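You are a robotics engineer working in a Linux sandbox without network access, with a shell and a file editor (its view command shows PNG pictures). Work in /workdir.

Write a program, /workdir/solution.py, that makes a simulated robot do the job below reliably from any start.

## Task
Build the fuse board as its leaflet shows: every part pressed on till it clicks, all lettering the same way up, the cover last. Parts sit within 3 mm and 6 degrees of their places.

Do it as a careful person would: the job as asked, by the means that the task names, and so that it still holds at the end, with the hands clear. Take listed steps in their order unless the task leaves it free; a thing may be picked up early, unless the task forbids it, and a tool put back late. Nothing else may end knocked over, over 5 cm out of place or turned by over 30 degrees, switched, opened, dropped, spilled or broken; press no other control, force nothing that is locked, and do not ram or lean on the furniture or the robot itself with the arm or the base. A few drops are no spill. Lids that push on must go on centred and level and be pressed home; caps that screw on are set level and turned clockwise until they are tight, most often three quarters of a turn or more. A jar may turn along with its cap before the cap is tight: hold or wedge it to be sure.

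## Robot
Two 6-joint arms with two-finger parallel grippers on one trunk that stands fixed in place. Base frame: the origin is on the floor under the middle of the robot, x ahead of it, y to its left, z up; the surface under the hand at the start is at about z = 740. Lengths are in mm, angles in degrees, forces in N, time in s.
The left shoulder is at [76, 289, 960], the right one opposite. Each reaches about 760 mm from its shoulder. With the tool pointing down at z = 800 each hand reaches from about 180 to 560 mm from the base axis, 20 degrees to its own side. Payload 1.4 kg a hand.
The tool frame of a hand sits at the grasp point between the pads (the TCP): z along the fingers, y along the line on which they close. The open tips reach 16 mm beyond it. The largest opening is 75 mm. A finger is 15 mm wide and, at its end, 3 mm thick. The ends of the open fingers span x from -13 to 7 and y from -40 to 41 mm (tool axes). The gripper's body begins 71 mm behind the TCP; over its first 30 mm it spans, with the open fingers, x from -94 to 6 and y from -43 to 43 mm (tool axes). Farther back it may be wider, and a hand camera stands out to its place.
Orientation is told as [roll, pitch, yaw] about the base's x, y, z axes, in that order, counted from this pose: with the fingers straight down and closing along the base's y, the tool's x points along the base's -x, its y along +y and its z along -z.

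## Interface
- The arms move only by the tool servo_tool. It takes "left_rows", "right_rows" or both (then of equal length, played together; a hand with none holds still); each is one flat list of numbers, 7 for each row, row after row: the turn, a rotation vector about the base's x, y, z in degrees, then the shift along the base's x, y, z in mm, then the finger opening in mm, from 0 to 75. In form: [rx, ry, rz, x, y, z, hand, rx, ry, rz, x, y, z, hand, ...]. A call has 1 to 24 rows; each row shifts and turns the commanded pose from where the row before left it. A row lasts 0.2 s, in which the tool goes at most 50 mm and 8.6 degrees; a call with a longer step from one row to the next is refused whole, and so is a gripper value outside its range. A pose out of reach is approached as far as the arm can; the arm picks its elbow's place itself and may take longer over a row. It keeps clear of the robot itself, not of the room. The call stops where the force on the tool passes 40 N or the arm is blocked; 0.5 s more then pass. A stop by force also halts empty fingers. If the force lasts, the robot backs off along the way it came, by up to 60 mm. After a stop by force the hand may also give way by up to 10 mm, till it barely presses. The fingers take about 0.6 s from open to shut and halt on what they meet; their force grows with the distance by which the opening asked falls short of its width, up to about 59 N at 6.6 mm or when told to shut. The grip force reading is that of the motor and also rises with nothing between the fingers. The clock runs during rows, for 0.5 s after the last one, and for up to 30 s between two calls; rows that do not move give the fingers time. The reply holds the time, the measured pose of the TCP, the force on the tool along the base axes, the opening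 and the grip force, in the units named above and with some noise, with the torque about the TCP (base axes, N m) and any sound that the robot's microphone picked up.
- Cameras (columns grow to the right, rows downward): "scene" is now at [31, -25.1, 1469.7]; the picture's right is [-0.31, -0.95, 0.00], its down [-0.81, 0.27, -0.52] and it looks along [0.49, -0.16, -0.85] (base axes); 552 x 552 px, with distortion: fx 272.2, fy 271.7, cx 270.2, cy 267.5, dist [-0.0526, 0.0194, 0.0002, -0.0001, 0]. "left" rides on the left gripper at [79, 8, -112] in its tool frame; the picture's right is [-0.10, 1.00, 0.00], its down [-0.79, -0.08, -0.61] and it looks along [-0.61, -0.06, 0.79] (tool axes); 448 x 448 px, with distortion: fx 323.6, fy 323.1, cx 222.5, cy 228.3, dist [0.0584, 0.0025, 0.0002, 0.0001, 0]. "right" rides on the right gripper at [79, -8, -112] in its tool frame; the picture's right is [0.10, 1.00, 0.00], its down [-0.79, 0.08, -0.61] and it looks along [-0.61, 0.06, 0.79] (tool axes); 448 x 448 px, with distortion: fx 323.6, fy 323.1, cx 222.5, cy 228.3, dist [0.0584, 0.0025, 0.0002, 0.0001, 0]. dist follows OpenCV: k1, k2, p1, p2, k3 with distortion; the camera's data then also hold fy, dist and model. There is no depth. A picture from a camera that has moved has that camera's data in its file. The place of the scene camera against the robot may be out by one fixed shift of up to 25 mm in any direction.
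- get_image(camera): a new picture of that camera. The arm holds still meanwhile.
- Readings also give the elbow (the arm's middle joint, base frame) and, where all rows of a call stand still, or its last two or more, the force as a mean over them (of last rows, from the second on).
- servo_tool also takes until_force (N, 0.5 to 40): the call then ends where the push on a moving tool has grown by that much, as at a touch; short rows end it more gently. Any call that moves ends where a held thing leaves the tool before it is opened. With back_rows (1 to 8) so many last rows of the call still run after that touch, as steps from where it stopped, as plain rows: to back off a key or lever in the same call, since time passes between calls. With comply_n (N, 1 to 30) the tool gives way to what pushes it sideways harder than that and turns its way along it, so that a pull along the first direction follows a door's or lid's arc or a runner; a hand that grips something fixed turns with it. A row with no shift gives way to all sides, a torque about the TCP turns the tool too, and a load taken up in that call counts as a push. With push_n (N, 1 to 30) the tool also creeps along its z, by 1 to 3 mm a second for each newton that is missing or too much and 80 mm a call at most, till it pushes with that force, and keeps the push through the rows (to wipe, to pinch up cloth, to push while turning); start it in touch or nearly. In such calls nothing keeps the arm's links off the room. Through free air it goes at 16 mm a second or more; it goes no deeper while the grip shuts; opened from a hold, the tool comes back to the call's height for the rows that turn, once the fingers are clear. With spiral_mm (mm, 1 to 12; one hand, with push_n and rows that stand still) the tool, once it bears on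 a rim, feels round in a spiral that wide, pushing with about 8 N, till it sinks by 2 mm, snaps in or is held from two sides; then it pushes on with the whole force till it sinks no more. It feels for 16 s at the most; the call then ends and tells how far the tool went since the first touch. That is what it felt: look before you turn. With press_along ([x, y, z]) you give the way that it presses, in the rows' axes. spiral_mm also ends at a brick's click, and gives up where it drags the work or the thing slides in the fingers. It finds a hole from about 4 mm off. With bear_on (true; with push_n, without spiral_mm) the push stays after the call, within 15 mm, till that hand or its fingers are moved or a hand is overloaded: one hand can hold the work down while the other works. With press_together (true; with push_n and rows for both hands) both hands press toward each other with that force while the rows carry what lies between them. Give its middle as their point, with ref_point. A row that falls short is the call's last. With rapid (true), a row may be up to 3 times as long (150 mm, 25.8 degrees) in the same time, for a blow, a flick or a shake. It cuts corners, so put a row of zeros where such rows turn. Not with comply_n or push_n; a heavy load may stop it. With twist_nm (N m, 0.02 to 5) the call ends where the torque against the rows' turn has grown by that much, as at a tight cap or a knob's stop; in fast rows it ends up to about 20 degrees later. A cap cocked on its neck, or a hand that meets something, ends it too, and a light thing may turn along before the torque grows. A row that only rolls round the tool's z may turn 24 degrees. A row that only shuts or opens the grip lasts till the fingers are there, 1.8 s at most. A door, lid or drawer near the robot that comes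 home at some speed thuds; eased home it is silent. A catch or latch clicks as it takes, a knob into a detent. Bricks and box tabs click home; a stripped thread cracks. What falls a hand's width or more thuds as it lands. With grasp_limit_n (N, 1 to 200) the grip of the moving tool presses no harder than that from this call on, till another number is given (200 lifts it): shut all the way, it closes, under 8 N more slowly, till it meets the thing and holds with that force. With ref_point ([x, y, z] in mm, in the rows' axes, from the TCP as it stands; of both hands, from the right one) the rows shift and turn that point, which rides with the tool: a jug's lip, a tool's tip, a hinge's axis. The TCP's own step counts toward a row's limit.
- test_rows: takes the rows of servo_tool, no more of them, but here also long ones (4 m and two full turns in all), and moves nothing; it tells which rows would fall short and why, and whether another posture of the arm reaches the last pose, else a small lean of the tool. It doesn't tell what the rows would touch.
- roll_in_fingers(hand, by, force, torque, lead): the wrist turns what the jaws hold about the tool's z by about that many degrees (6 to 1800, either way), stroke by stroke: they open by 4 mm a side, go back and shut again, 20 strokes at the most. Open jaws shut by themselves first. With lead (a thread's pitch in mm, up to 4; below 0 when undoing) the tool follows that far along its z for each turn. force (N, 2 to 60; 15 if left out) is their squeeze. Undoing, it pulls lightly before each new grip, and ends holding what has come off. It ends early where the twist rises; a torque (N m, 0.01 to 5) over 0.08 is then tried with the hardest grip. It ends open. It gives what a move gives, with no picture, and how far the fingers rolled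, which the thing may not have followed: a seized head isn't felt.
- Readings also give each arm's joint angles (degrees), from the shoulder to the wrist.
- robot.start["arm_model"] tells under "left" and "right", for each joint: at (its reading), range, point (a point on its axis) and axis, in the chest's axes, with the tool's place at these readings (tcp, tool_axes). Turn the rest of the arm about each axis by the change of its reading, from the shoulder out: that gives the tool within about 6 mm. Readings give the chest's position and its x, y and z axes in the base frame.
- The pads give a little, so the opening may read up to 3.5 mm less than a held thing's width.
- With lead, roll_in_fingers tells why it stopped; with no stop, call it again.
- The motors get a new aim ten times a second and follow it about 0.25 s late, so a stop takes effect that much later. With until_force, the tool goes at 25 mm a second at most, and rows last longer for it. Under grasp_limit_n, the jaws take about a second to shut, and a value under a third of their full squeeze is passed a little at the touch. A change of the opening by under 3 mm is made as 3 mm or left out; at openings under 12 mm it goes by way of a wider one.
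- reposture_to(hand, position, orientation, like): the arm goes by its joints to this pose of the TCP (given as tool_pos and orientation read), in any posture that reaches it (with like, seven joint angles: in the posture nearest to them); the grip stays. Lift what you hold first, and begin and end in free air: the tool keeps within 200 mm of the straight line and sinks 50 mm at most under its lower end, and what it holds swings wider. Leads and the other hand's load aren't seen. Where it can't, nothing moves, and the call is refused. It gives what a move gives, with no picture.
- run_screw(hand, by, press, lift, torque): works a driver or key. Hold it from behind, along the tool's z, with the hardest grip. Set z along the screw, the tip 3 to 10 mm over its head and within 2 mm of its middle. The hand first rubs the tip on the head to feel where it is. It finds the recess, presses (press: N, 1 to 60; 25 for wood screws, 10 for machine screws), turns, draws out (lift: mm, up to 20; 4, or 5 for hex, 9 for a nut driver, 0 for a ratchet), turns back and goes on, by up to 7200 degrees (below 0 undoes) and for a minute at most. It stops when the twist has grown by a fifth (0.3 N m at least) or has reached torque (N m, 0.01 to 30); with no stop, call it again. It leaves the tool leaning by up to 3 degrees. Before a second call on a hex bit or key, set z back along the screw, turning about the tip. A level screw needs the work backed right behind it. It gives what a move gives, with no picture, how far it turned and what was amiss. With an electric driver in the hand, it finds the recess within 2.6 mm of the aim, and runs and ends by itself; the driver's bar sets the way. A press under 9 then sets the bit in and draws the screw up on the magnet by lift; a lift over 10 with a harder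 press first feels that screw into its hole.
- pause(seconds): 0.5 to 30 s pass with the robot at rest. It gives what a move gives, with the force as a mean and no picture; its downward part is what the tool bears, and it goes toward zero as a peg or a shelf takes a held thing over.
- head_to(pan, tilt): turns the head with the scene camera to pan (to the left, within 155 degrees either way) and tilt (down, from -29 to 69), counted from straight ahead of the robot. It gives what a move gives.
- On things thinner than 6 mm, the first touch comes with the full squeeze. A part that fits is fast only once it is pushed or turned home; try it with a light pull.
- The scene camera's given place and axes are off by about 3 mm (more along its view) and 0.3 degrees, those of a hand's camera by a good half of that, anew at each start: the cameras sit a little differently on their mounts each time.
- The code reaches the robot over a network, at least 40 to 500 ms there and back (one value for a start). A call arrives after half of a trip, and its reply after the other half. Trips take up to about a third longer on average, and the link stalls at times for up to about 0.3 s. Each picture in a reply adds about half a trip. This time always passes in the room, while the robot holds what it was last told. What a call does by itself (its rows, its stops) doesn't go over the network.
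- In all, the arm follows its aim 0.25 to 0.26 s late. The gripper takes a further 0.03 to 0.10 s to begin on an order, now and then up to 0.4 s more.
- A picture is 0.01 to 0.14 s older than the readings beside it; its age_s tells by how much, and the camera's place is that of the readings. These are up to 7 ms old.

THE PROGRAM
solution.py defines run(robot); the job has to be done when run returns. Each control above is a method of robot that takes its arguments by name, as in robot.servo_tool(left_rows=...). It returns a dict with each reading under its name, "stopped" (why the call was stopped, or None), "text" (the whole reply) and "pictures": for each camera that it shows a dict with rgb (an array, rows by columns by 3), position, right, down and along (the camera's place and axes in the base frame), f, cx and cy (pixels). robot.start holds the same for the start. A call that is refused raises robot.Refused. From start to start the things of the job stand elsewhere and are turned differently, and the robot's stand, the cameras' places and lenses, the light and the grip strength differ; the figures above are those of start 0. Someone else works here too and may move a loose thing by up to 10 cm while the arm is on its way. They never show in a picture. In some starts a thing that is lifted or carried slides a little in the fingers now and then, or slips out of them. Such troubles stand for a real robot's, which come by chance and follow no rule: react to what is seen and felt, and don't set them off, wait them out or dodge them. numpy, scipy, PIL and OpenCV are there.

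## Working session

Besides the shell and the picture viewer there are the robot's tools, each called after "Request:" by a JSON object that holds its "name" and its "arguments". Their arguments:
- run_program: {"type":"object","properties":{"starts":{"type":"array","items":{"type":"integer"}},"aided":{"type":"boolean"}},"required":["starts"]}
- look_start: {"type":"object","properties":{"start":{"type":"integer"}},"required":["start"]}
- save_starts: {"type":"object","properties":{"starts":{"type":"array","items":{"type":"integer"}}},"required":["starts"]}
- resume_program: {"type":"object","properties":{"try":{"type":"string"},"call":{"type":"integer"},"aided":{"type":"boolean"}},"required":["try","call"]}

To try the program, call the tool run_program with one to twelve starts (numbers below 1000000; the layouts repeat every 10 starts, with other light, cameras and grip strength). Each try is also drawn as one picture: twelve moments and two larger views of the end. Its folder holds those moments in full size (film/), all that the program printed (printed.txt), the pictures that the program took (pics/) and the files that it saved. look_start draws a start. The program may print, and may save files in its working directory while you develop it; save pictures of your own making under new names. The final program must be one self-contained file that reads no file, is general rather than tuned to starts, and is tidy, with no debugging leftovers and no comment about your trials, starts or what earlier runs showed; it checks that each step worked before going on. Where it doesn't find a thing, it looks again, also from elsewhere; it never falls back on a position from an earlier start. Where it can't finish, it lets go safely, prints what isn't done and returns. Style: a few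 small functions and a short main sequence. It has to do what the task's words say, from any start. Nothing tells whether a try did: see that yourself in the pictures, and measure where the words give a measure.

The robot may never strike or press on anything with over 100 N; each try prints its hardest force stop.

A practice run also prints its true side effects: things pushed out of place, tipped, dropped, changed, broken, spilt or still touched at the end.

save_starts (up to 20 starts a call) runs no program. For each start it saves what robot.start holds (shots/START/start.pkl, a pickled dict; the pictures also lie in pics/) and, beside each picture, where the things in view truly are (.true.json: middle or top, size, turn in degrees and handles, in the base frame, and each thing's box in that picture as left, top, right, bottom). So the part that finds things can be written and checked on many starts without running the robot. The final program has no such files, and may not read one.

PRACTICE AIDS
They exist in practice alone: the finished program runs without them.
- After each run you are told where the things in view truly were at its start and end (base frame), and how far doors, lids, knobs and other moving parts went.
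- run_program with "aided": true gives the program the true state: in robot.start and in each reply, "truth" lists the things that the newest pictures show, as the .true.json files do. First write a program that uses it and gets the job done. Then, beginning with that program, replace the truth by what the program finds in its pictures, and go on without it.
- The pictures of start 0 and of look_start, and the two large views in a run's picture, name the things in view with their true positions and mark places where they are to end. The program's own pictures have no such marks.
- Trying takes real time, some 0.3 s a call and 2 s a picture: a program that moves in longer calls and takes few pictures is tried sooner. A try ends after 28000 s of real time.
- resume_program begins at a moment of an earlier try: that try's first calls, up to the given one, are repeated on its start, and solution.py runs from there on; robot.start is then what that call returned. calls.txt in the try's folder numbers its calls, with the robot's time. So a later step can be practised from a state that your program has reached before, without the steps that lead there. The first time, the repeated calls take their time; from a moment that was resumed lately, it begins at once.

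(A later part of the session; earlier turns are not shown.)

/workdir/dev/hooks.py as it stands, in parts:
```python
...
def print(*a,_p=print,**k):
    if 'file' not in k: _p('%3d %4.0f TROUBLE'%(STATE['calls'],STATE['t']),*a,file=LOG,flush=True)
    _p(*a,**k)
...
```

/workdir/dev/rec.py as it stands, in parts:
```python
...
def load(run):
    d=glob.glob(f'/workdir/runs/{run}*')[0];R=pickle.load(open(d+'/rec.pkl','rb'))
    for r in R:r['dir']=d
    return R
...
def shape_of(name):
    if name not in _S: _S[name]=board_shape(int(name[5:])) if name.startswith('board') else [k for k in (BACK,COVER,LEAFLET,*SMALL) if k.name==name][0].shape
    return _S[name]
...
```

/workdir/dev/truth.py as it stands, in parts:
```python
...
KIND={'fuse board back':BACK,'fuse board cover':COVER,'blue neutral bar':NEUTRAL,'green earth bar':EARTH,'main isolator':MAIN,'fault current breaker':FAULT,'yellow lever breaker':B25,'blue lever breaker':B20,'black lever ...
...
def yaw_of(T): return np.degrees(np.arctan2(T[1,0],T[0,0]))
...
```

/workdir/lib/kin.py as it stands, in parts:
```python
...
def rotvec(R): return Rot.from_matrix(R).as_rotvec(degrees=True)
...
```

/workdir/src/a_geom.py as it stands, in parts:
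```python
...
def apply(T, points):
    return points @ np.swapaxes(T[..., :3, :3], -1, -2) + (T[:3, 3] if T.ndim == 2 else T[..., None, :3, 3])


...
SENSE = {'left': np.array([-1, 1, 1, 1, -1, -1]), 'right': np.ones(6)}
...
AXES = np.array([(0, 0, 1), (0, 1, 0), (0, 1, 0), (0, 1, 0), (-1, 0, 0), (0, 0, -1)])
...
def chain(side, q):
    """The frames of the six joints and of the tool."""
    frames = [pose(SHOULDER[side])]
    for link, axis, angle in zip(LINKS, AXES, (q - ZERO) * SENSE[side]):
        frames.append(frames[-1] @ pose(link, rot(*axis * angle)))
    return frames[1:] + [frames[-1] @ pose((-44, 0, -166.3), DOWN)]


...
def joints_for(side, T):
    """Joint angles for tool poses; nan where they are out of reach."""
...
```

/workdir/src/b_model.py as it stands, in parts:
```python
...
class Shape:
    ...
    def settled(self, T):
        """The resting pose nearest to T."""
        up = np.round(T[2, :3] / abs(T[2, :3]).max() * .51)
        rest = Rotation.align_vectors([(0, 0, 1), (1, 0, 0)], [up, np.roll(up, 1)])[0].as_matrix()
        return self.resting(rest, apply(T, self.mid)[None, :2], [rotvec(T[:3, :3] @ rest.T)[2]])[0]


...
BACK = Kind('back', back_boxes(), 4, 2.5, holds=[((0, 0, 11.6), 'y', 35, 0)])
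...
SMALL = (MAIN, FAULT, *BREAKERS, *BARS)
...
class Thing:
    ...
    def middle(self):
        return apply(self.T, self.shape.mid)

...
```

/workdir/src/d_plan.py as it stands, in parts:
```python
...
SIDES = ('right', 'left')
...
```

View /workdir/m.png

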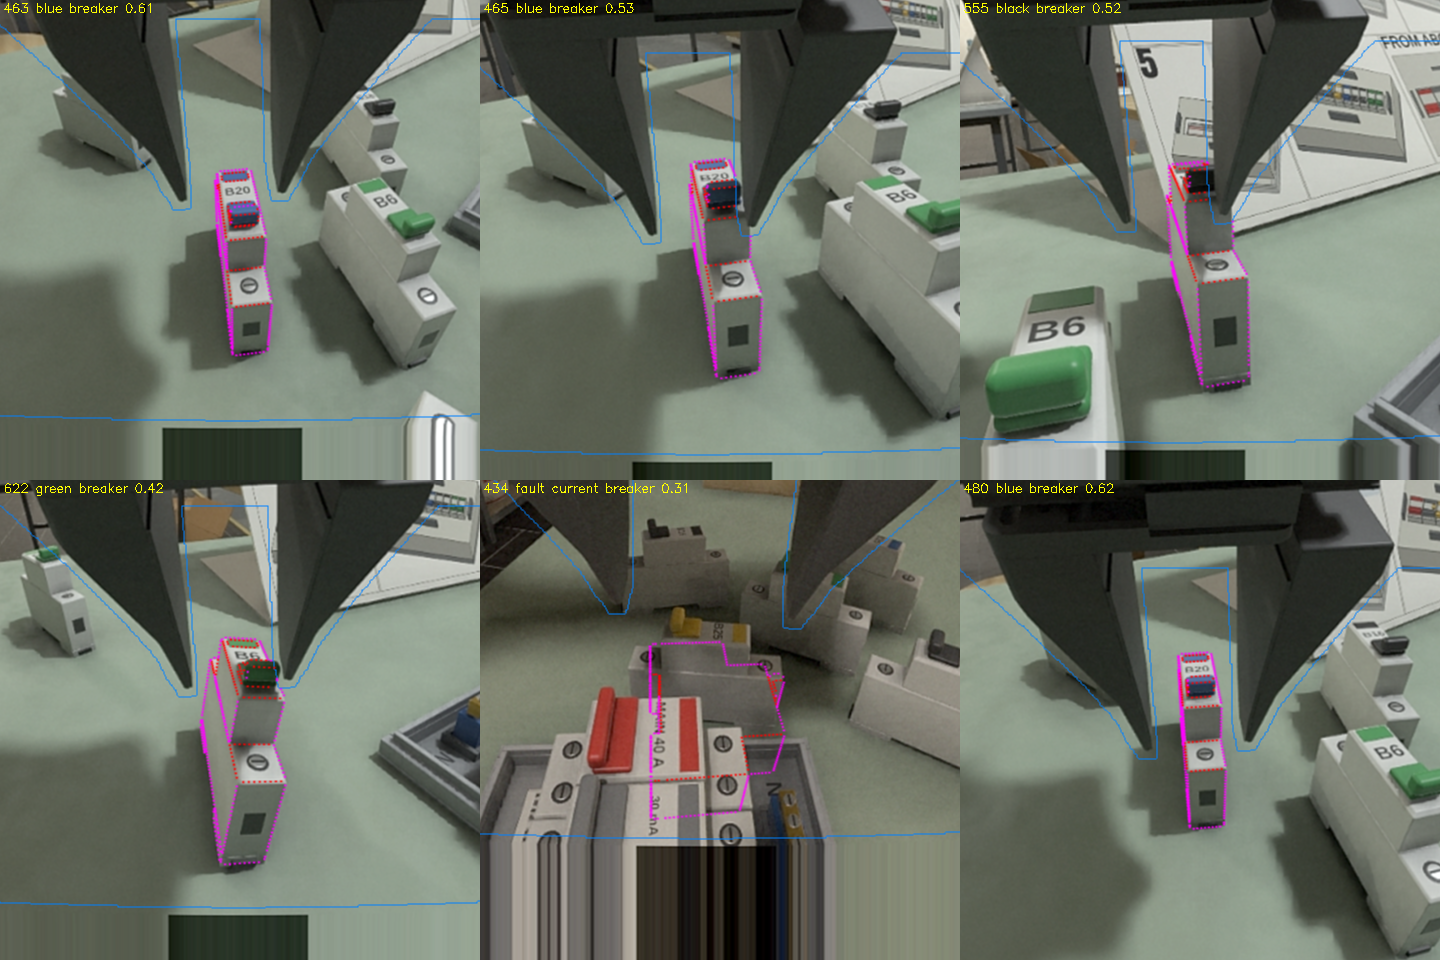

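```bash
cd /workdir/dev; cat > kcal.py <<'E'
from rec import *
from e_arm import *
np.set_printoptions(precision=1,suppress=True,linewidth=170)
def data(run):
    out=[]
    for r in load(run):
        if r['score']<.55 or 'guess' in r and r['others'] or r['shape'] in('cover',) or 'bar' in r['shape'] or not r['truth']: continue
        sh=shape_of(r['shape']);k=BACK if r['shape'].startswith('board') else [k for k in (BACK,*SMALL) if k.name==r['shape']][0]
        c=[o for o in r['truth'] if KIND.get(o['name']) is k and o['foot_top_z'][0]<741]
        if not c: continue
        mid=apply(r['T'],k.shape.mid);o=min(c,key=lambda o:norm(o['centre'][:2]-mid[:2]));true=np.r_[o['centre'][:2],Thing(k,k.shape.settled(r['T'])).middle[2]]
        if norm(true-mid)>45: continue
        S=k.shape.settled(r['T']);E=rotvec(S[:3,:3]@r['T'][:3,:3].T)
        if o['tilt']<5: E[2]=(o['yaw']-yaw_of(r['T'])+180)%360-180
        else: E[2]=np.nan
        out.append((r['pic'][1],r['pic'][0],r['tool'],mid,np.r_[true-mid,E]))
    return out
def jac(side,tool,p):
    q=joints_for(side,tool);F=np.array(chain(side,q)[:6]);ax=np.einsum('ijk,ik->ij',F[:,:3,:3],AXES)*SENSE[side][:,None]
    J=np.vstack([np.radians(np.cross(ax,p-F[:,:3,3])).T,ax.T])
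    com=apply(tool,np.array([-35,0,-110.]));g=np.cross(ax,com-F[:,:3,3])@(0,0,-1)/300
    return J,g,q
if __name__=='__main__':
  for run in sys.argv[1:]:
    D=data(run)
    for side in SIDES:
        d=[x for x in D if x[0]==side]
        if len(d)<8: continue
        Y=np.array([x[4] for x in d]);ok=np.isfinite(Y);W=np.array([1/2,1/2,1/2,1,1,1/1.2]);Y0=np.nan_to_num(Y)
        print(run,side,len(d),'raw rms',np.sqrt(np.nanmean(Y**2,0)),'max',np.nanmax(abs(Y),0))
        for name in ('joint','joint+grav','joint+grav+sign'):
            A=[]
            for x in d:
                J,g,q=jac(side,x[2],x[3]);cols=[J]
                if 'grav' in name: cols.append((J*g)[:,1:5]*2)
                if 'sign' in name: cols.append((J*np.tanh(g*20))[:,3:5])
                A.append(np.hstack(cols))
            A=np.array(A);Aw=(A*(W*ok)[...,None]).reshape(-1,A.shape[2]);p=np.linalg.solve(Aw.T@Aw+np.eye(A.shape[2])/4,Aw.T@(Y0*W).ravel())
            print('   %-16s res'%name,np.sqrt(np.nanmean((Y-A@p)**2,0)),'p',p)
E
python3 kcal.py 036_start27 036_start28 036_start21 036_start25 036_start29 036_start23
```

```text
036_start27 right 27 raw rms [ 5.4 11.6  4.3  3.2  1.6  3.4] max [ 8.6 20.3 11.5  5.7  4.6  3.9]
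   joint            res [3.4 5.  2.4 1.  0.5 0.5] p [ 0.4  1.  -1.8  3.1  1.9 -3. ]
   joint+grav       res [3.2 4.9 2.3 0.9 0.4 0.5] p [ 0.3  1.5  0.1  3.3  1.9 -3.  -0.  -1.5  2.3 -1.5]
   joint+grav+sign  res [3.  4.9 2.3 1.  0.5 0.5] p [ 0.3  1.5 -0.3  3.4  1.9 -3.  -0.  -1.2  3.5  1.1 -0.4 -0.6]
036_start27 left 14 raw rms [10.5 17.1 14.7  2.8  6.5  0.2] max [14.5 28.1 26.   5.   7.4  0.4]
   joint            res [4.1 5.7 1.3 0.6 1.3 0.6] p [-1.5  3.2 -4.9  7.4 -1.1 -0.5]
   joint+grav       res [3.6 4.1 1.2 0.8 1.1 0.6] p [-1.4  2.  -0.8  7.6 -1.  -0.5  0.6 -2.9  3.1 -5.5]
   joint+grav+sign  res [3.6 4.1 1.2 0.8 1.1 0.6] p [-1.4  1.8 -0.5  7.3 -1.  -0.5  0.7 -3.1  2.1 -6.1  0.8  0.2]
036_start28 right 30 raw rms [3.7 5.1 3.2 1.1 1.  3.3] max [ 7.5 12.2  6.8  2.7  2.8  3.7]
   joint            res [2.2 3.  1.8 1.  0.4 0.4] p [-0.2 -1.3  1.8 -0.6 -0.1  3.3]
   joint+grav       res [2.2 2.6 1.4 0.9 0.4 0.3] p [-0.2 -0.4  1.  -0.3 -0.1  3.2 -0.2  0.2  1.7  0.2]
   joint+grav+sign  res [2.1 2.4 1.3 0.8 0.4 0.3] p [-0.2 -0.6  0.8 -0.4 -0.2  3.1 -0.2  0.4  2.5 -4.8 -0.2  1. ]
036_start28 left 17 raw rms [ 3.6 10.1  3.5  1.4  2.3  0.4] max [ 7.3 16.   9.1  2.3  2.9  0.9]
   joint            res [2.2 3.8 1.8 0.6 0.4 0.5] p [-1.1  1.6 -2.   2.9 -0.2 -0.8]
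   joint+grav       res [2.  3.1 1.6 0.7 0.4 0.5] p [-1.   2.4 -2.4  2.9  0.  -0.8 -0.3  0.2  1.  -3.3]
   joint+grav+sign  res [1.9 3.1 1.6 0.7 0.4 0.5] p [-1.   2.4 -2.3  3.  -0.  -0.8 -0.3  0.1  0.6 -4.3  0.1  0.3]
036_start21 right 25 raw rms [2.3 2.1 1.  0.8 0.6 1.1] max [5.  4.6 2.2 2.4 1.2 1.5]
   joint            res [1.9 1.9 0.6 0.8 0.5 0.3] p [ 0.1  0.  -0.2  0.4  0.3 -1. ]
   joint+grav       res [1.6 1.7 0.6 0.8 0.4 0.3] p [ 0.1 -0.4  0.1  0.1  0.3 -1.   0.1 -0.   1.   1.4]
   joint+grav+sign  res [1.6 1.5 0.7 0.8 0.4 0.3] p [ 0.1 -0.3  0.   0.1  0.2 -0.9  0.   0.   2.  -1.2 -0.3  0.5]
036_start21 left 8 raw rms [2.  1.7 5.3 0.9 0.6 0.4] max [4.2 3.4 7.6 1.1 1.1 0.8]
   joint            res [2.  1.8 1.  0.3 0.6 0.3] p [-0.4 -0.5 -0.2  0.7 -0.8 -0.3]
   joint+grav       res [0.8 1.4 0.7 0.4 0.3 0.3] p [-0.4 -1.6 -0.6  0.  -0.8 -0.2  0.2  0.8  0.3  1.9]
   joint+grav+sign  res [0.8 1.4 0.7 0.5 0.3 0.3] p [-0.4 -1.6 -0.4  0.  -0.8 -0.2  0.2  0.7  0.   0.8  0.2  0.3]
036_start25 right 35 raw rms [2.6 6.5 2.1 1.4 1.3 1.1] max [ 5.8 11.4  4.8  2.3  2.3  1.5]
   joint            res [2.4 4.1 1.4 0.9 0.6 0.3] p [-0.5  0.8 -1.6  2.1 -0.2  0.5]
   joint+grav       res [2.2 3.7 1.  0.7 0.5 0.3] p [-0.5  1.6 -3.5  2.1 -0.3  0.5 -0.3  1.3 -0.1  3.5]
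   joint+grav+sign  res [2.1 3.6 1.  0.6 0.6 0.3] p [-0.6  1.1 -2.8  2.1 -0.3  0.5 -0.2  0.8 -1.5  0.3  0.6  0.7]
036_start25 left 21 raw rms [3.5 2.3 3.3 1.  0.9 0.6] max [6.5 4.7 5.  1.7 1.6 1. ]
   joint            res [2.6 1.8 1.7 0.5 0.6 0.4] p [-0.4 -0.2 -0.2 -0.1 -0.8 -0.5]
   joint+grav       res [1.4 1.3 1.  0.4 0.6 0.4] p [-0.3 -1.2  0.4 -0.3 -0.9 -0.6  0.2 -0.2  2.   3.4]
   joint+grav+sign  res [1.3 1.3 1.  0.4 0.7 0.4] p [-0.3 -1.2  0.7 -0.3 -0.9 -0.5  0.2 -0.3  0.9  2.1  0.3  0.3]
036_start29 right 26 raw rms [4.3 6.5 4.4 1.5 1.7 0.3] max [ 8.3 10.1  7.7  2.4  2.3  0.6]
   joint            res [3.1 3.6 1.9 0.9 0.4 0.6] p [-0.3  0.  -0.9  2.3 -0.4  0.2]
   joint+grav       res [2.6 3.7 1.8 0.8 0.4 0.5] p [-0.3  0.9 -0.6  2.5 -0.5 -0.  -0.2 -0.5  2.5  0.3]
   joint+grav+sign  res [2.2 3.2 1.7 0.7 0.5 0.5] p [-0.3  1.1 -0.9  2.6 -0.7 -0.  -0.3 -0.3  3.  -6.7 -0.3  1.7]
036_start29 left 11 raw rms [1.7 1.7 2.4 0.5 0.8 0.7] max [3.6 4.  4.6 1.  1.5 1.2]
   joint            res [1.4 1.2 1.4 0.4 0.6 0.5] p [-0.1 -0.3  0.1  0.2  0.  -1. ]
   joint+grav       res [1.3 1.  1.2 0.3 0.5 0.4] p [-0.1 -0.8 -0.  -0.   0.  -1.   0.1  0.2  0.7  0.8]
   joint+grav+sign  res [1.3 0.9 1.2 0.3 0.5 0.4] p [-0.1 -0.8 -0.1 -0.   0.  -1.   0.1  0.2  0.7 -0.8 -0.   0.4]
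036_start23 right 12 raw rms [ 5.5 14.   3.8  2.2  4.   1.4] max [ 9.9 24.2  6.4  3.9  5.1  1.6]
   joint            res [3.6 6.7 1.9 0.9 1.  0.5] p [-1.   2.3 -3.8  5.2 -0.2  0.9]
   joint+grav       res [3.4 5.8 2.  0.8 1.1 0.4] p [-0.9  4.6 -5.3  5.2 -0.1  0.8 -0.8  0.8  1.9 -2.6]
   joint+grav+sign  res [3.4 5.7 2.1 0.8 1.1 0.3] p [-1.   4.6 -4.6  5.3 -0.1  0.7 -0.7  0.2 -1.3 -0.9  0.7 -0.4]
```

```bash
cd /workdir; ls; wc -l src/*.py dev/*; cat src/a_geom.py src/b_model.py
```

```text
build.py
crop.py
dev
kin0.py
lib
m.png
m2.png
mont.py
pics
runs
shots
solution.py
src
start0
state.pkl
t.py
tools_list.py
tplan.py
   121 src/a_geom.py
   200 src/b_model.py
   186 src/c_vision.py
   113 src/d_find.py
   176 src/d_plan.py
   109 src/e_arm.py
   125 src/f_bench.py
    87 src/g_task.py
    72 src/h_fit.py
    61 src/i_main.py
     7 dev/back.pkl
    15 dev/bar.pkl
    67 dev/calib.py
    30 dev/cback.py
    20 dev/cback2.py
    22 dev/cbar.py
   291 dev/fits.pkl
    22 dev/gather.py
   120 dev/hooks.py
    39 dev/kcal.py
    33 dev/lagfit.py
    29 dev/lagfit2.py
     5 dev/lg.sh
     5 dev/nocover.py
    17 dev/plot.py
    35 dev/rec.py
     1 dev/resume.txt
    26 dev/selfc.py
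    18 dev/selfc2.py
    19 dev/selfc3.py
     2 dev/shifts.pkl
    39 dev/show.py
     6 dev/sub.py
    11 dev/t1.py
    20 dev/t2.py
    43 dev/tann.py
    15 dev/tback.py
    12 dev/tid.py
    16 dev/tid2.py
    13 dev/truth.py
    21 dev/tscene.py
     3 dev/x0.py
    18 dev/x1.py
    36 dev/x2.py
  2326 total
"""Builds the fuse board.

The head camera finds the things on the table. A planner chooses grasps and, where a part lies on its
side or too far off, places to put it down on the way. Each grasp and each fit is steered by matching
a model of the thing to the hand camera's picture. A part is hooked into its place and pressed till it clicks.
"""
import itertools
from collections import Counter, namedtuple

import cv2
import numpy as np
from numpy.linalg import inv, norm
from scipy.spatial.transform import Rotation

TABLE = 740.0
UP = np.array([0, 0, 1.0])


class Trouble(Exception):
    """A step did not work; look again and try anew."""


# ---------------------------------------------------------------- poses (4 x 4, mm and degrees)

def rot(*vector):
    return Rotation.from_rotvec(vector, degrees=True).as_matrix()


def rotvec(R):
    return Rotation.from_matrix(R).as_rotvec(degrees=True)


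def pose(place=(0, 0, 0), R=np.eye(3)):
    T = np.eye(4)
    T[:3, :3], T[:3, 3] = R, place
    return T


def apply(T, points):
    return points @ np.swapaxes(T[..., :3, :3], -1, -2) + (T[:3, 3] if T.ndim == 2 else T[..., None, :3, 3])


def unit(v):
    return v / np.maximum(norm(v, axis=-1, keepdims=True), 1e-9)


def raised(T, height):
    return pose((0, 0, height)) @ T


def backed(tool, way):
    return tool @ pose((0, 0, -way))


def nudged(T, change, about):
    """T shifted by change[:3] and turned by change[3:] about a point."""
    R = rot(*change[3:])
    return pose(about - R @ about + change[:3], R) @ T


def apart(A, B):
    return norm(B[:3, 3] - A[:3, 3]), norm(rotvec(B[:3, :3] @ A[:3, :3].T))


def between(A, B, share):
    turn = rotvec(B[:3, :3] @ A[:3, :3].T)
    return pose(A[:3, 3] + share * (B[:3, 3] - A[:3, 3]), rot(*share * turn) @ A[:3, :3])


# ---------------------------------------------------------------- the arms' kinematics

DOWN = np.diag([-1.0, 1, -1])
SHOULDER = {'left': np.array([60, 300, 960.0]), 'right': np.array([60, -300, 960.0])}
SENSE = {'left': np.array([-1, 1, 1, 1, -1, -1]), 'right': np.ones(6)}
ZERO = np.array([0, 0, 90, 90, 90, 0])
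LOW, HIGH = np.array([-148, -88, 2, -88, 2, -118]), np.array([173, 118, 175, 88, 178, 118])
AXES = np.array([(0, 0, 1), (0, 1, 0), (0, 1, 0), (0, 1, 0), (-1, 0, 0), (0, 0, -1)])
LINKS = [(0, 0, 0), (20, 0, 0), (0, 0, 264), (245, 0, 60), (0, 0, -74), (0, 0, 0)]
STAND_CORNER = (162, 440, 853)
HAND_BALLS = np.array([(85, 0, -120, 21), (-44, 0, -170, 45), (-44, 0, -87, 54), (-73, 47, -61, 27), (-73, -47, -61, 27),
                       (-13, 24, -37, 45), (-13, -24, -37, 45)], float)


def chain(side, q):
    """The frames of the six joints and of the tool."""
    frames = [pose(SHOULDER[side])]
    for link, axis, angle in zip(LINKS, AXES, (q - ZERO) * SENSE[side]):
        frames.append(frames[-1] @ pose(link, rot(*axis * angle)))
    return frames[1:] + [frames[-1] @ pose((-44, 0, -166.3), DOWN)]


def tool_at(side, q):
    return chain(side, q)[-1]


def joints_for(side, T):
    """Joint angles for tool poses; nan where they are out of reach."""
    R = T[..., :3, :3]
    x, y, z = np.moveaxis(T[..., :3, 3] - R @ (44, 0, 166.3) - SHOULDER[side], -1, 0)
    swing = np.arctan2(y, x)
    c, s, M = np.cos(swing)[..., None], np.sin(swing)[..., None], R @ DOWN
    out, across = c * M[..., 0, :] + s * M[..., 1, :], c * M[..., 1, :] - s * M[..., 0, :]
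    pitch = np.arctan2(out[..., 2], M[..., 2, 2])
    r, z = np.hypot(x, y) - 20 + 74 * np.sin(pitch), z + 74 * np.cos(pitch)
    upper, fore = 264, np.hypot(245, 60)
    bend = (r * r + z * z - upper ** 2 - fore ** 2) / (2 * upper * fore)
    bend = np.arccos(np.where(abs(bend) <= 1, bend, np.nan))
    shoulder = np.arctan2(r, z) - np.arctan2(fore * np.sin(bend), upper + fore * np.cos(bend))
    elbow = bend - np.arctan2(245, 60)
    angles = [swing, shoulder, elbow, pitch - shoulder - elbow,
              np.arcsin(np.clip(across[..., 2], -1, 1)), -np.arctan2(across[..., 0], across[..., 1])]
    return ZERO + SENSE[side] * np.degrees(np.stack(angles, -1))


def leeway(side, T):
    """Roughly the degrees left to a joint's limit, to the stretched elbow or to the robot's own stand."""
    q, balls = joints_for(side, T), apply(T, HAND_BALLS[:, :3])
    balls[..., 1] = abs(balls[..., 1])
    stand = np.minimum(norm(np.maximum(0, balls - STAND_CORNER), axis=-1), norm(balls[..., :2] - (60, 300), axis=-1) - 45)
    room = np.min([(q - LOW).min(-1), (HIGH - q).min(-1), (q[..., 2] - 22) / 2, (stand - HAND_BALLS[:, 3]).min(-1) / 4], 0)
    return np.where(np.isnan(room), -99, room)
from a_geom import *
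# ---------------------------------------------------------------- models of the things and of the hand

# Log brightness, greenness and warmth, counted from the table's.
COLOURS = dict(table=(0, 0, 0), white=(.4, -.095, 0), back=(-.05, -.11, -.035), rail=(0, -.07, .06),
               black=(-.9, -.1, -.01), grey=(-.25, -.1, -.03), yellow=(0, .22, .5), blue=(-.35, -.14, -.4),
               green=(-.3, .38, -.05), red=(-.45, -.45, .4), brass=(-.1, .1, .38))
NAMES, TINTS = list(COLOURS), np.array(list(COLOURS.values()))
CORNERS = np.array(list(itertools.product((0, 1), repeat=3)))


def box(x, y, z, colour, mirror=''):
    """Boxes from three ranges (a number n stands for -n to n), with their mirror images."""
    spans = np.array([(-s, s) if np.isscalar(s) else s for s in (x, y, z)], float)
    signs = itertools.product(*[(1, -1) if a in mirror else (1,) for a in 'xyz'])
    return [(np.sort(spans * np.array(s)[:, None]), colour) for s in signs]


def shifted(boxes, by):
    return [(spans + np.array(by)[:, None], colour) for spans, colour in boxes]


def spread(low, high, step):
    counts = np.maximum(1, np.round((high - low) / step)).astype(int)
    ticks = [a + (b - a) * (np.arange(n) + .5) / n for a, b, n in zip(low, high, counts)]
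    return np.stack(np.meshgrid(*ticks), -1).reshape(-1, len(low))


def edge_points(low, high, step):
    """Points on a box's edges: each with the edge's direction and the way out of the box."""
    for along, corner in itertools.product(range(3), CORNERS):
        if corner[along] == 0 and high[along] - low[along] >= 4 and (corner | (high - low > .3)).all():
            way, start = np.eye(3)[along], np.where(corner, high, low)
            for p in spread(start + way, start + way * (high[along] - low[along] - 1), step):
                yield p, way, (2 * corner - 1) * (1 - way)


class Shape:
    """A thing's form and colours, made of boxes."""

    def __init__(self, boxes, step):
        self.boxes = boxes
        self.low, self.high = np.array([b[0] for b in boxes]).transpose(2, 0, 1)
        self.colour = np.array([NAMES.index(b[1]) for b in boxes])
        self.bounds = np.array([self.low.min(0), self.high.max(0)])
        self.mid, self.size = self.bounds.mean(0), norm(np.ptp(self.bounds, axis=0))
        self.corners = np.where(CORNERS, self.high[:, None], self.low[:, None])
        edges = np.array([e for lo, hi in zip(self.low, self.high) for e in edge_points(lo, hi, step)])
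        self.points, self.ways, _ = edges[~self.holds(edges[:, 0], -.3)].transpose(1, 0, 2)
        self.rim = np.array([e[0] for e in edge_points(*self.bounds, 20)] + list(np.where(CORNERS, *self.bounds)))

    def holds(self, points, grown=0.0):
        points = points[..., None, :]
        return ((points > self.low - grown) & (points < self.high + grown)).all(-1).any(-1)

    def cast(self, T, rays, shrunk=0.0):
        """Distance, colour and normal where rays from the origin meet the shape at T."""
        eye, ways = inv(T)[:3, 3], rays @ T[:3, :3]
        rate = (1 / np.where(abs(ways) < 1e-9, 1e-9, ways)).T.astype(np.float32)[:, :, None]
        a, b = ((side - eye).T.astype(np.float32)[:, None] * rate for side in (self.low + shrunk, self.high - shrunk))
        near = np.minimum(a, b)
        far = near.max(0)
        far[(far > np.maximum(a, b).min(0)) | (far < 0)] = np.inf
        ray, first = np.arange(len(rays)), far.argmin(1)
        face = near[:, ray, first].argmax(0)
        return far[ray, first], self.colour[first], T[:3, :3].T[face] * -np.sign(rate[face, ray])

    def resting(self, rest, spots, yaws):
        """Poses with the face that `rest` turns down on the table and the middle over the spots."""
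        T = np.tile(np.eye(4), (len(spots), 1, 1))
        T[:, :3, :3] = Rotation.from_rotvec(np.outer(yaws, (0, 0, 1)), degrees=True).as_matrix() @ rest
        T[:, :2, 3] = spots - T[:, :2, :3] @ self.mid
        T[:, 2, 3] = TABLE - (self.corners @ rest[2]).min()
        return T

    def settled(self, T):
        """The resting pose nearest to T."""
        up = np.round(T[2, :3] / abs(T[2, :3]).max() * .51)
        rest = Rotation.align_vectors([(0, 0, 1), (1, 0, 0)], [up, np.roll(up, 1)])[0].as_matrix()
        return self.resting(rest, apply(T, self.mid)[None, :2], [rotvec(T[:3, :3] @ rest.T)[2]])[0]


def back_boxes():
    holder = box(31.4, (6.6, 9.4), (4, 9.6), 'back', 'y') + box((28.7, 31.4), 9.4, (4, 9.6), 'back', 'x')
    lines = [b for x in (-54, -18, 0, 18, 36, 54, 72) for b in shifted(box(.6, (4.4, 8.5), .05, 'grey', 'y'), (x, -54.1, 4.15))]
    return (box(109, 81, (0, 4), 'back') + box((104, 109), 81, (0, 12), 'back', 'x') + box(109, (76, 81), (0, 12), 'back', 'y')
            + box((102.5, 106), 77.2, (4, 17.3), 'back', 'x') + box(106, (74.4, 77.2), (4, 17.3), 'back', 'y')
            + box((91, 98), 19.4, (4, 23.6), 'back', 'x') + box(91, 12.7, (4, 4.3), 'rail')
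            + box(91, (12.7, 17.6), (4, 10.5), 'rail', 'y') + box(89.8, (-62.6, -45.6), (4, 4.1), 'white') + lines
            + shifted(holder, (-45, 60, 0)) + shifted(holder, (45, 60, 0)))


def module_boxes(width, colour):
    x = width / 2
    return (box(x, 41, (5, 44), 'white') + box(x, (18, 41), (0, 5), 'white', 'y') + box(x, 22.5, (44, 66), 'white')
            + box(x - 2.7, (-15.5, -3.6), (66, 69), colour) + box(x - 3, (-17.6, -12.7), (69, 76), colour)
            + box(x - 2, (14.2, 20.2), (66, 66.2), colour))


def bar_boxes(colour):
    screws = [b for x in (4.2, 12.7, 21.1) for b in box((x - 2.6, x + 2.6), 2.6, (28, 28.4), 'rail', 'x')]
    return box(28, 6, (0, 20), colour) + box(25.9, 3.5, (20, 28), 'brass') + screws


def cover_boxes():
    return (box(109, (23.2, 81), (44.5, 47), 'white', 'y') + box((90.4, 109), 81, (44.5, 47), 'white', 'x')
            + box(109, (78.5, 81), (0, 47), 'white', 'y') + box((106.5, 109), 81, (0, 47), 'white', 'x')
            + box(29.2, (50.5, 55.6), (47, 63), 'grey', 'y') + box((99.6, 104.6), 21.3, (47, 63), 'grey', 'x'))


def leaflet_boxes():
    return [b for k in range(10) for b in box(210, (30 * k, 30 * k + 30), (0, 3), 'white')]


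# A finger's sections from tip to root: z, x from, x to, thickness (tool axes).
FINGER = [(17, -6, 6, 3), (11, -10, 6, 4), (5, -14, 7, 5), (-8, -22, 7, 7), (-26, -36, 7, 13), (-46, -52, 7, 21),
          (-66, -66, 7, 30)]
CAMERA = np.array([79, 0, -112])
BODY = np.vstack([np.stack(np.meshgrid(*ticks), -1).reshape(-1, 3) for ticks in (
    [(-94, -44, 6), (-45, 0, 45), (-71, -101)], [(-84, -4), (-36, 36), (-140, -190)], [(70, 88), (-18, 18), (-107,)])])


def finger_points(opening):
    """The corners of the fingers' sections: finger, section, corner, xyz."""
    return np.array([[[(x, k * (opening / 2 + y), z) for x in (x0, x1) for y in (0, thick)]
                      for z, x0, x1, thick in FINGER] for k in (-1, 1)], float)


def hand_points(opening):
    return np.vstack([finger_points(opening).reshape(-1, 3), BODY])


class Grasp:
    """A tool pose in a thing's frame, with the fingertips at `centre`."""

    def __init__(self, shape, hold, angle, flip):
        centre, axis, self.width, self.cost = hold
        self.axis, self.angle = axis, angle
        R = {'x': rot(0, 0, 90), 'y': np.eye(3), 'z': rot(-90, 0, 0)}[axis] @ rot(0, angle, 0) @ rot(0, 0, flip) @ DOWN
        way, tips = R[:, 2], apply(pose(centre, R), np.array([(-6, 0, 6), (6, 0, 6)]))
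        beyond = (tips - np.where(way > 0, shape.bounds[1] - 2, shape.bounds[0] + 2)) / np.where(abs(way) > .48, way, np.inf)
        self.T = backed(pose(centre, R), 11 + max(0, beyond.max()))
        self.opening = min(75, self.width + 14)
        self.points = apply(self.T, hand_points(self.opening))
        self.clear = not shape.holds(self.points, 1).any()


class Kind:
    """A sort of thing: its shape, its weight, the faces it may rest on and the ways to hold it."""

    def __init__(self, name, boxes, step, weight=0, rests=((0, 0, 0),), holds=(), yaws=range(0, 360, 15)):
        self.name, self.shape, self.weight, self.yaws = name, Shape(boxes, step), weight, yaws
        self.rests = [rot(*r) for r in rests]
        every = [Grasp(self.shape, h, a, f) for h in holds for a in np.arange(-150, 151, 7.5) for f in (0, 180)]
        self.grasps = [g for g in every if g.clear]

    def shun(self, grasp):
        """Makes a grasp that failed, and its like, dearer."""
        for other in self.grasps:
            other.cost += 3 * (apart(other.T, grasp.T)[1] < 20)


def module(name, width, colour):
    holds = [((width / 9, 0, 57), 'y', 45, 0), ((5, 0, 60), 'y', 45, 1), ((0, 0, 54), 'x', width, .6), ((0, 33, 22), 'z', 44, 2), ((0, -33, 22), 'z', 44, 2),
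             ((0, 28, 32), 'x', width, 1.5), ((0, -28, 32), 'x', width, 1.5)]
    return Kind(name, module_boxes(width, colour), 2, width / 18, [(0, 0, 0), (0, -90, 0), (0, 90, 0)], holds)


def bar(name, colour):
    holds = [((0, 0, 15), 'x', 56, 0), ((0, 0, 18.5), 'x', 56, 1), ((0, 0, 15), 'y', 12, 0), ((0, 0, 14.2), 'z', 28.4, 1)]
    return Kind(name, bar_boxes(colour), 1.5, .5, [(0, 0, 0), (90, 0, 0)], holds)


BACK = Kind('back', back_boxes(), 4, 2.5, holds=[((0, 0, 11.6), 'y', 35, 0)])
COVER = Kind('cover', cover_boxes(), 4, 1.5, holds=[((0, y, 56), 'y', 5, 0) for y in (-53, 53)], yaws=range(0, 180, 10))
LEAFLET = Kind('leaflet', leaflet_boxes(), 12, rests=[(61, 0, 0)], yaws=range(-130, -49, 10))
NEUTRAL, EARTH = bar('blue neutral bar', 'blue'), bar('green earth bar', 'green')
MAIN, FAULT = module('main isolator', 35.6, 'red'), module('fault current breaker', 35.6, 'grey')
B25, B20, B16, B6 = (module(c + ' breaker', 17.6, c) for c in ('yellow', 'blue', 'black', 'green'))

BARS, BREAKERS = (NEUTRAL, EARTH), (B25, B20, B16, B6)
SMALL = (MAIN, FAULT, *BREAKERS, *BARS)

# The leaflet's steps: each part and its place in the back's frame (x along the rail, y toward the holders).
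STEPS = [(NEUTRAL, (-45, 60, 4)), (EARTH, (45, 60, 4)), (MAIN, (-72, 0, 5.3)), (FAULT, (-36, 0, 5.3)),
         (B25, (-9, 0, 5.3)), (B20, (9, 0, 5.3)), (B16, (27, 0, 5.3)), (B16, (45, 0, 5.3)),
         (B6, (63, 0, 5.3)), (B6, (81, 0, 5.3)), (COVER, (0, 0, 12))]


class Thing:
    def __init__(self, kind, T):
        self.kind, self.shape, self.T = kind, kind.shape, T

    @property
    def middle(self):
        return apply(self.T, self.shape.mid)

    @property
    def spot(self):
        return self.middle[:2]
```

```bash
cd /workdir; cat src/c_vision.py
```

```text
from b_model import *
# ---------------------------------------------------------------- pictures and fitting a shape to their edges

CONTRAST = np.array([1, 3, 1.5], np.float32)


class View:
    """An undistorted picture as log brightness, greenness and warmth; the hand in it is masked."""

    def __init__(self, picture, tool=None, opening=75):
        self.focal = np.array([picture['f'], picture.get('fy', picture['f'])])
        self.centre, self.size = np.array([picture['cx'], picture['cy']]), np.array(picture['rgb'].shape[1::-1])
        lens = np.vstack([np.column_stack([np.diag(self.focal), self.centre]), (0, 0, 1)])
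        source, _ = cv2.initUndistortRectifyMap(lens, np.array(picture.get('dist', np.zeros(5)), float), None, lens,
                                                tuple(self.size), cv2.CV_32FC2)
        rgb = cv2.remap(np.array(picture['rgb']), source, None, cv2.INTER_CUBIC, borderMode=cv2.BORDER_REPLICATE)
        r, g, b = cv2.split(np.log(np.float32(rgb) + 10))
        self.tints = cv2.merge([.3 * r + .5 * g + .2 * b, g - (r + b) / 2, (r - b) / 2])
        u, _, v = np.linalg.svd(np.column_stack([picture['right'], picture['down'], picture['along']]))
        self.T, self.slopes = pose(picture['position'], u @ v), {}
        free = np.uint8(((source > 3) & (source < self.size - 4)).all(-1))
        if tool is not None:
            free[325:] = 0
            for finger in self.project(tool, finger_points(opening)):
                for sections in zip(finger, finger[1:]):
                    cv2.fillConvexPoly(free, cv2.convexHull(np.int32(np.vstack(sections).round())), 0)
        self.free = cv2.erode(free, np.ones((7, 7), np.uint8)) > 0

    def pixels(self, points):
        return points[..., :2] / np.maximum(points[..., 2:], 1) * self.focal + self.centre

    def project(self, T, points):
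        return self.pixels(apply(inv(self.T) @ T, points))

    def rays(self, pixels):
        return unit(np.concatenate([(pixels - self.centre) / self.focal, np.ones(pixels.shape[:-1] + (1,))], -1))

    def spots(self, pixels, height):
        """Where the rays of pixels meet a level."""
        rays = self.rays(pixels) @ self.T[:3, :3].T
        return self.T[:2, 3] + rays[..., :2] * (height - self.T[2, 3]) / rays[..., 2:]

    def at(self, image, pixels):
        index = np.clip(pixels.round(), 0, self.size - 1).astype(int)
        return image[index[..., 1], index[..., 0]]

    def gradient(self, blur):
        if blur not in self.slopes:
            smooth = np.dstack([cv2.GaussianBlur(self.tints[..., 0], (0, 0), blur),
                                cv2.GaussianBlur(self.tints[..., 1:], (0, 0), max(blur, 1.2))]) * CONTRAST
            self.slopes[blur] = [cv2.Sobel(smooth, -1, *d, scale=max(blur, 1) / 8) * self.free[..., None]
                                 for d in ((1, 0), (0, 1))]
        return self.slopes[blur]


def colour_steps(view, scene, pixels, normals):
    """The change of tint that the shapes should show across pixels, and whether its sign of brightness is sure."""
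    rays = view.rays(np.vstack([pixels + .9 * normals, pixels - .9 * normals]))
    depth, colour, facing = np.full(len(rays), 1e4), np.zeros(len(rays), int), np.tile(view.T[2, :3], (len(rays), 1))
    for shape, T in scene:
        hit = shape.cast(T, rays)
        nearer = hit[0] < depth
        depth[nearer], colour[nearer], facing[nearer] = (h[nearer] for h in hit)
    lit = TINTS[colour] - np.outer(1 - np.clip(facing @ view.T[2, :3], 0, 1), (.6, 0, 0))
    step, gap, turn, outline = (np.subtract(*np.split(a, 2)) for a in (lit * CONTRAST, depth, facing, np.sign(colour)))
    bend = (abs(turn).sum(1) > .5) | (abs(gap) > 4)
    sure = (abs(step[:, 0]) > .4) & (outline == 0)
    step[:, 0] = np.where(sure, step[:, 0], np.where(outline, .4, .3 * bend + abs(step[:, 0])))
    return step, sure


def thinned(index, most):
    return index if len(index) <= most else index[np.linspace(0, len(index) - 1, most).astype(int)]


def ranked(fits):
    return sorted(fits, key=lambda fit: -fit[0])


def bell(steps, width):
    return np.exp(-.5 * (steps / width) ** 2)


class Guess:
    """A pose, and how far it may be off along and about the axes of a frame."""

    def __init__(self, T, frame, doubt):
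        self.T, self.frame, self.certainty = T, frame, np.array(doubt, float) ** -2

    def moved(self, change):
        return self.frame @ pose(change[:3], rot(*change[3:])) @ inv(self.frame) @ self.T

    def surprise(self, change):
        return change ** 2 @ self.certainty * .004


class Edges:
    """The points on a shape's edges that a view should show, and the search for them in the picture."""

    def __init__(self, view, shape, T, others=(), most=600):
        scene = [(s, inv(view.T) @ U) for s, U in [(shape, T), *others]]
        points, ways = apply(scene[0][1], shape.points), shape.ways @ scene[0][1][:3, :3].T
        shown = thinned(np.flatnonzero((points[:, 2] > 30) & view.at(view.free, view.pixels(points))), 5 * most)
        for s, U in scene:
            shown = shown[s.cast(U, unit(points[shown]), .05)[0] > norm(points[shown], axis=1) - .6]
        pixels = view.pixels(points[shown])
        normals = unit(view.pixels(points[shown] + ways[shown]) - pixels)[:, ::-1] * (-1, 1)
        step, sure = colour_steps(view, scene, pixels, normals)
        kept = thinned(np.flatnonzero(norm(step, axis=1) > .15), most)
        self.view, self.points, self.sure = view, shape.points[shown[kept]], sure[kept]
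        self.normals, self.step = np.float32(normals[kept]), np.float32(unit(step[kept]))
        # Edges that crowd together, or that run the way of many others, count for less.
        gaps, alike = np.float32(pixels[kept] - pixels[kept, None]), abs(self.normals @ self.normals.T) ** 8
        crowd = (alike * bell(norm(gaps, axis=-1), 5) * bell(np.einsum('ijk,ik->ij', gaps, self.normals), 1.5)).sum(1)
        weight = np.minimum(norm(step[kept], axis=1), .6 + .5 * norm(step[kept, 1:], axis=1)) * 4 / crowd
        self.vote = weight / np.sqrt(alike @ weight + 5)
        self.vote /= self.vote.sum() + 1

    def place(self, guess, change):
        """The points' pixels under a change of pose, and how fast each part of the change moves them across."""
        pixels, *varied = (self.view.project(guess.moved(change + d), self.points) for d in .01 * np.eye(7, 6, -1))
        return pixels, ((np.array(varied) - pixels) * self.normals).sum(-1) / .01

    def answer(self, pixels, blur):
        """How well, and how strongly, the picture shows each edge at the pixels tried for it."""
        gx, gy = (cv2.remap(g, np.float32(pixels), None, cv2.INTER_LINEAR) for g in self.view.gradient(blur))
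        across = gx * self.normals[:, :1, None] + gy * self.normals[:, 1:, None]
        across[~self.sure, :, 0] = abs(across[~self.sure, :, 0])
        strength = np.einsum('ijk,ik->ij', across, self.step)
        return strength / np.sqrt(np.einsum('ijk,ijk->ij', gx, gx) + np.einsum('ijk,ijk->ij', gy, gy) + .0012), strength

    def peaks(self, pixels, reach):
        """Steps across the edges, and the votes of the picture's edges that lie at them."""
        steps = np.arange(-reach, reach + .1, .5)
        likeness, strength = self.answer(pixels[:, None] + steps[:, None] * self.normals[:, None], .8)
        peak = strength >= cv2.dilate(strength, np.ones((1, 5)))
        return steps, peak * likeness ** 2 * np.sqrt(np.clip(strength / .1, 0, 1.5)) * self.vote[:, None]

    def score(self, T):
        steps, votes = self.peaks(self.view.project(T, self.points), 3)
        return (votes @ bell(steps, .8)).sum()

    def slides(self, guess, span):
        """The likeliest changes of pose, found by sliding the edges over the picture by up to `span` pixels."""
        (pixels, rates), ticks = self.place(guess, np.zeros(6)), np.arange(-span, span + 1, 2.0)
        grid = np.stack(np.meshgrid(ticks, ticks), -1)
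        scores = (self.vote @ self.answer(pixels[:, None] + grid.reshape(-1, 2), 2)[0]).reshape(len(ticks), -1)
        tops = scores >= cv2.dilate(scores, np.ones((5, 5)))
        solver = inv(rates @ rates.T + len(pixels) * np.diag(guess.certainty)) @ rates @ self.normals
        return [solver @ slide for slide in grid[tops][np.argsort(-scores[tops])[:3]]]

    def anneal(self, guess, change, reach):
        """The change of pose near the given one that gets the most votes, by a search from coarse to fine."""
        pixels, rates = self.place(guess, change)
        steps, votes = self.peaks(pixels, 2 * reach)
        rng, tries, rows = np.random.default_rng(0), np.zeros((1, 6)), np.arange(len(votes)) * len(steps)
        for blur in np.geomspace(reach / 2, .6, 8):
            scatter = inv(rates @ rates.T / len(votes) * 4 / blur ** 2 + np.diag(guess.certainty))
            tries = np.vstack([tries, rng.choice(tries, 1200) + rng.multivariate_normal(np.zeros(6), scatter, 1200)])
            soft = votes @ bell(steps - steps[:, None], max(.8, .6 * blur))
            columns = np.clip(2 * (tries @ rates - steps[0]) + .5, 0, len(steps) - 1).astype(int)
            tries = tries[np.argsort(guess.surprise(change + tries) - soft.take(rows + columns).sum(1))[:40]]
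        return change + tries[0]

    def refine(self, guess, change):
        """The change of pose after pulling the edges onto the nearest ones in the picture."""
        pixels, rates = self.place(guess, change)
        (steps, votes), more = self.peaks(pixels, 4), np.zeros(6)
        for blur in (1.2, 1, .8, .7, .7, .7):
            pull = 200 * votes * bell(steps - (more @ rates)[:, None], blur)
            more = np.linalg.solve(rates * pull.sum(1) @ rates.T + np.diag(guess.certainty),
                                   rates @ pull @ steps - guess.certainty * change)
        return change + more


def match(view, shape, guess, span, others=()):
    """The score (about 0.6 if good, under 0.25 if not) and pose of the best fit within `span` pixels of the guess."""
    first, fits = Edges(view, shape, guess.T, others, 250), [(0, guess.T)]
    if len(first.points) >= 12:
        for start in first.slides(guess, span) if span > 10 else [np.zeros(6)]:
            change = first.anneal(guess, start, min(span, 10))
            edges = Edges(view, shape, guess.moved(change), others, 500)
            if len(edges.points) >= 12:
                change = edges.refine(guess, edges.anneal(guess, change, 4))
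                fits.append((edges.score(guess.moved(change)) - guess.surprise(change), guess.moved(change)))
    return ranked(fits)[0]
```

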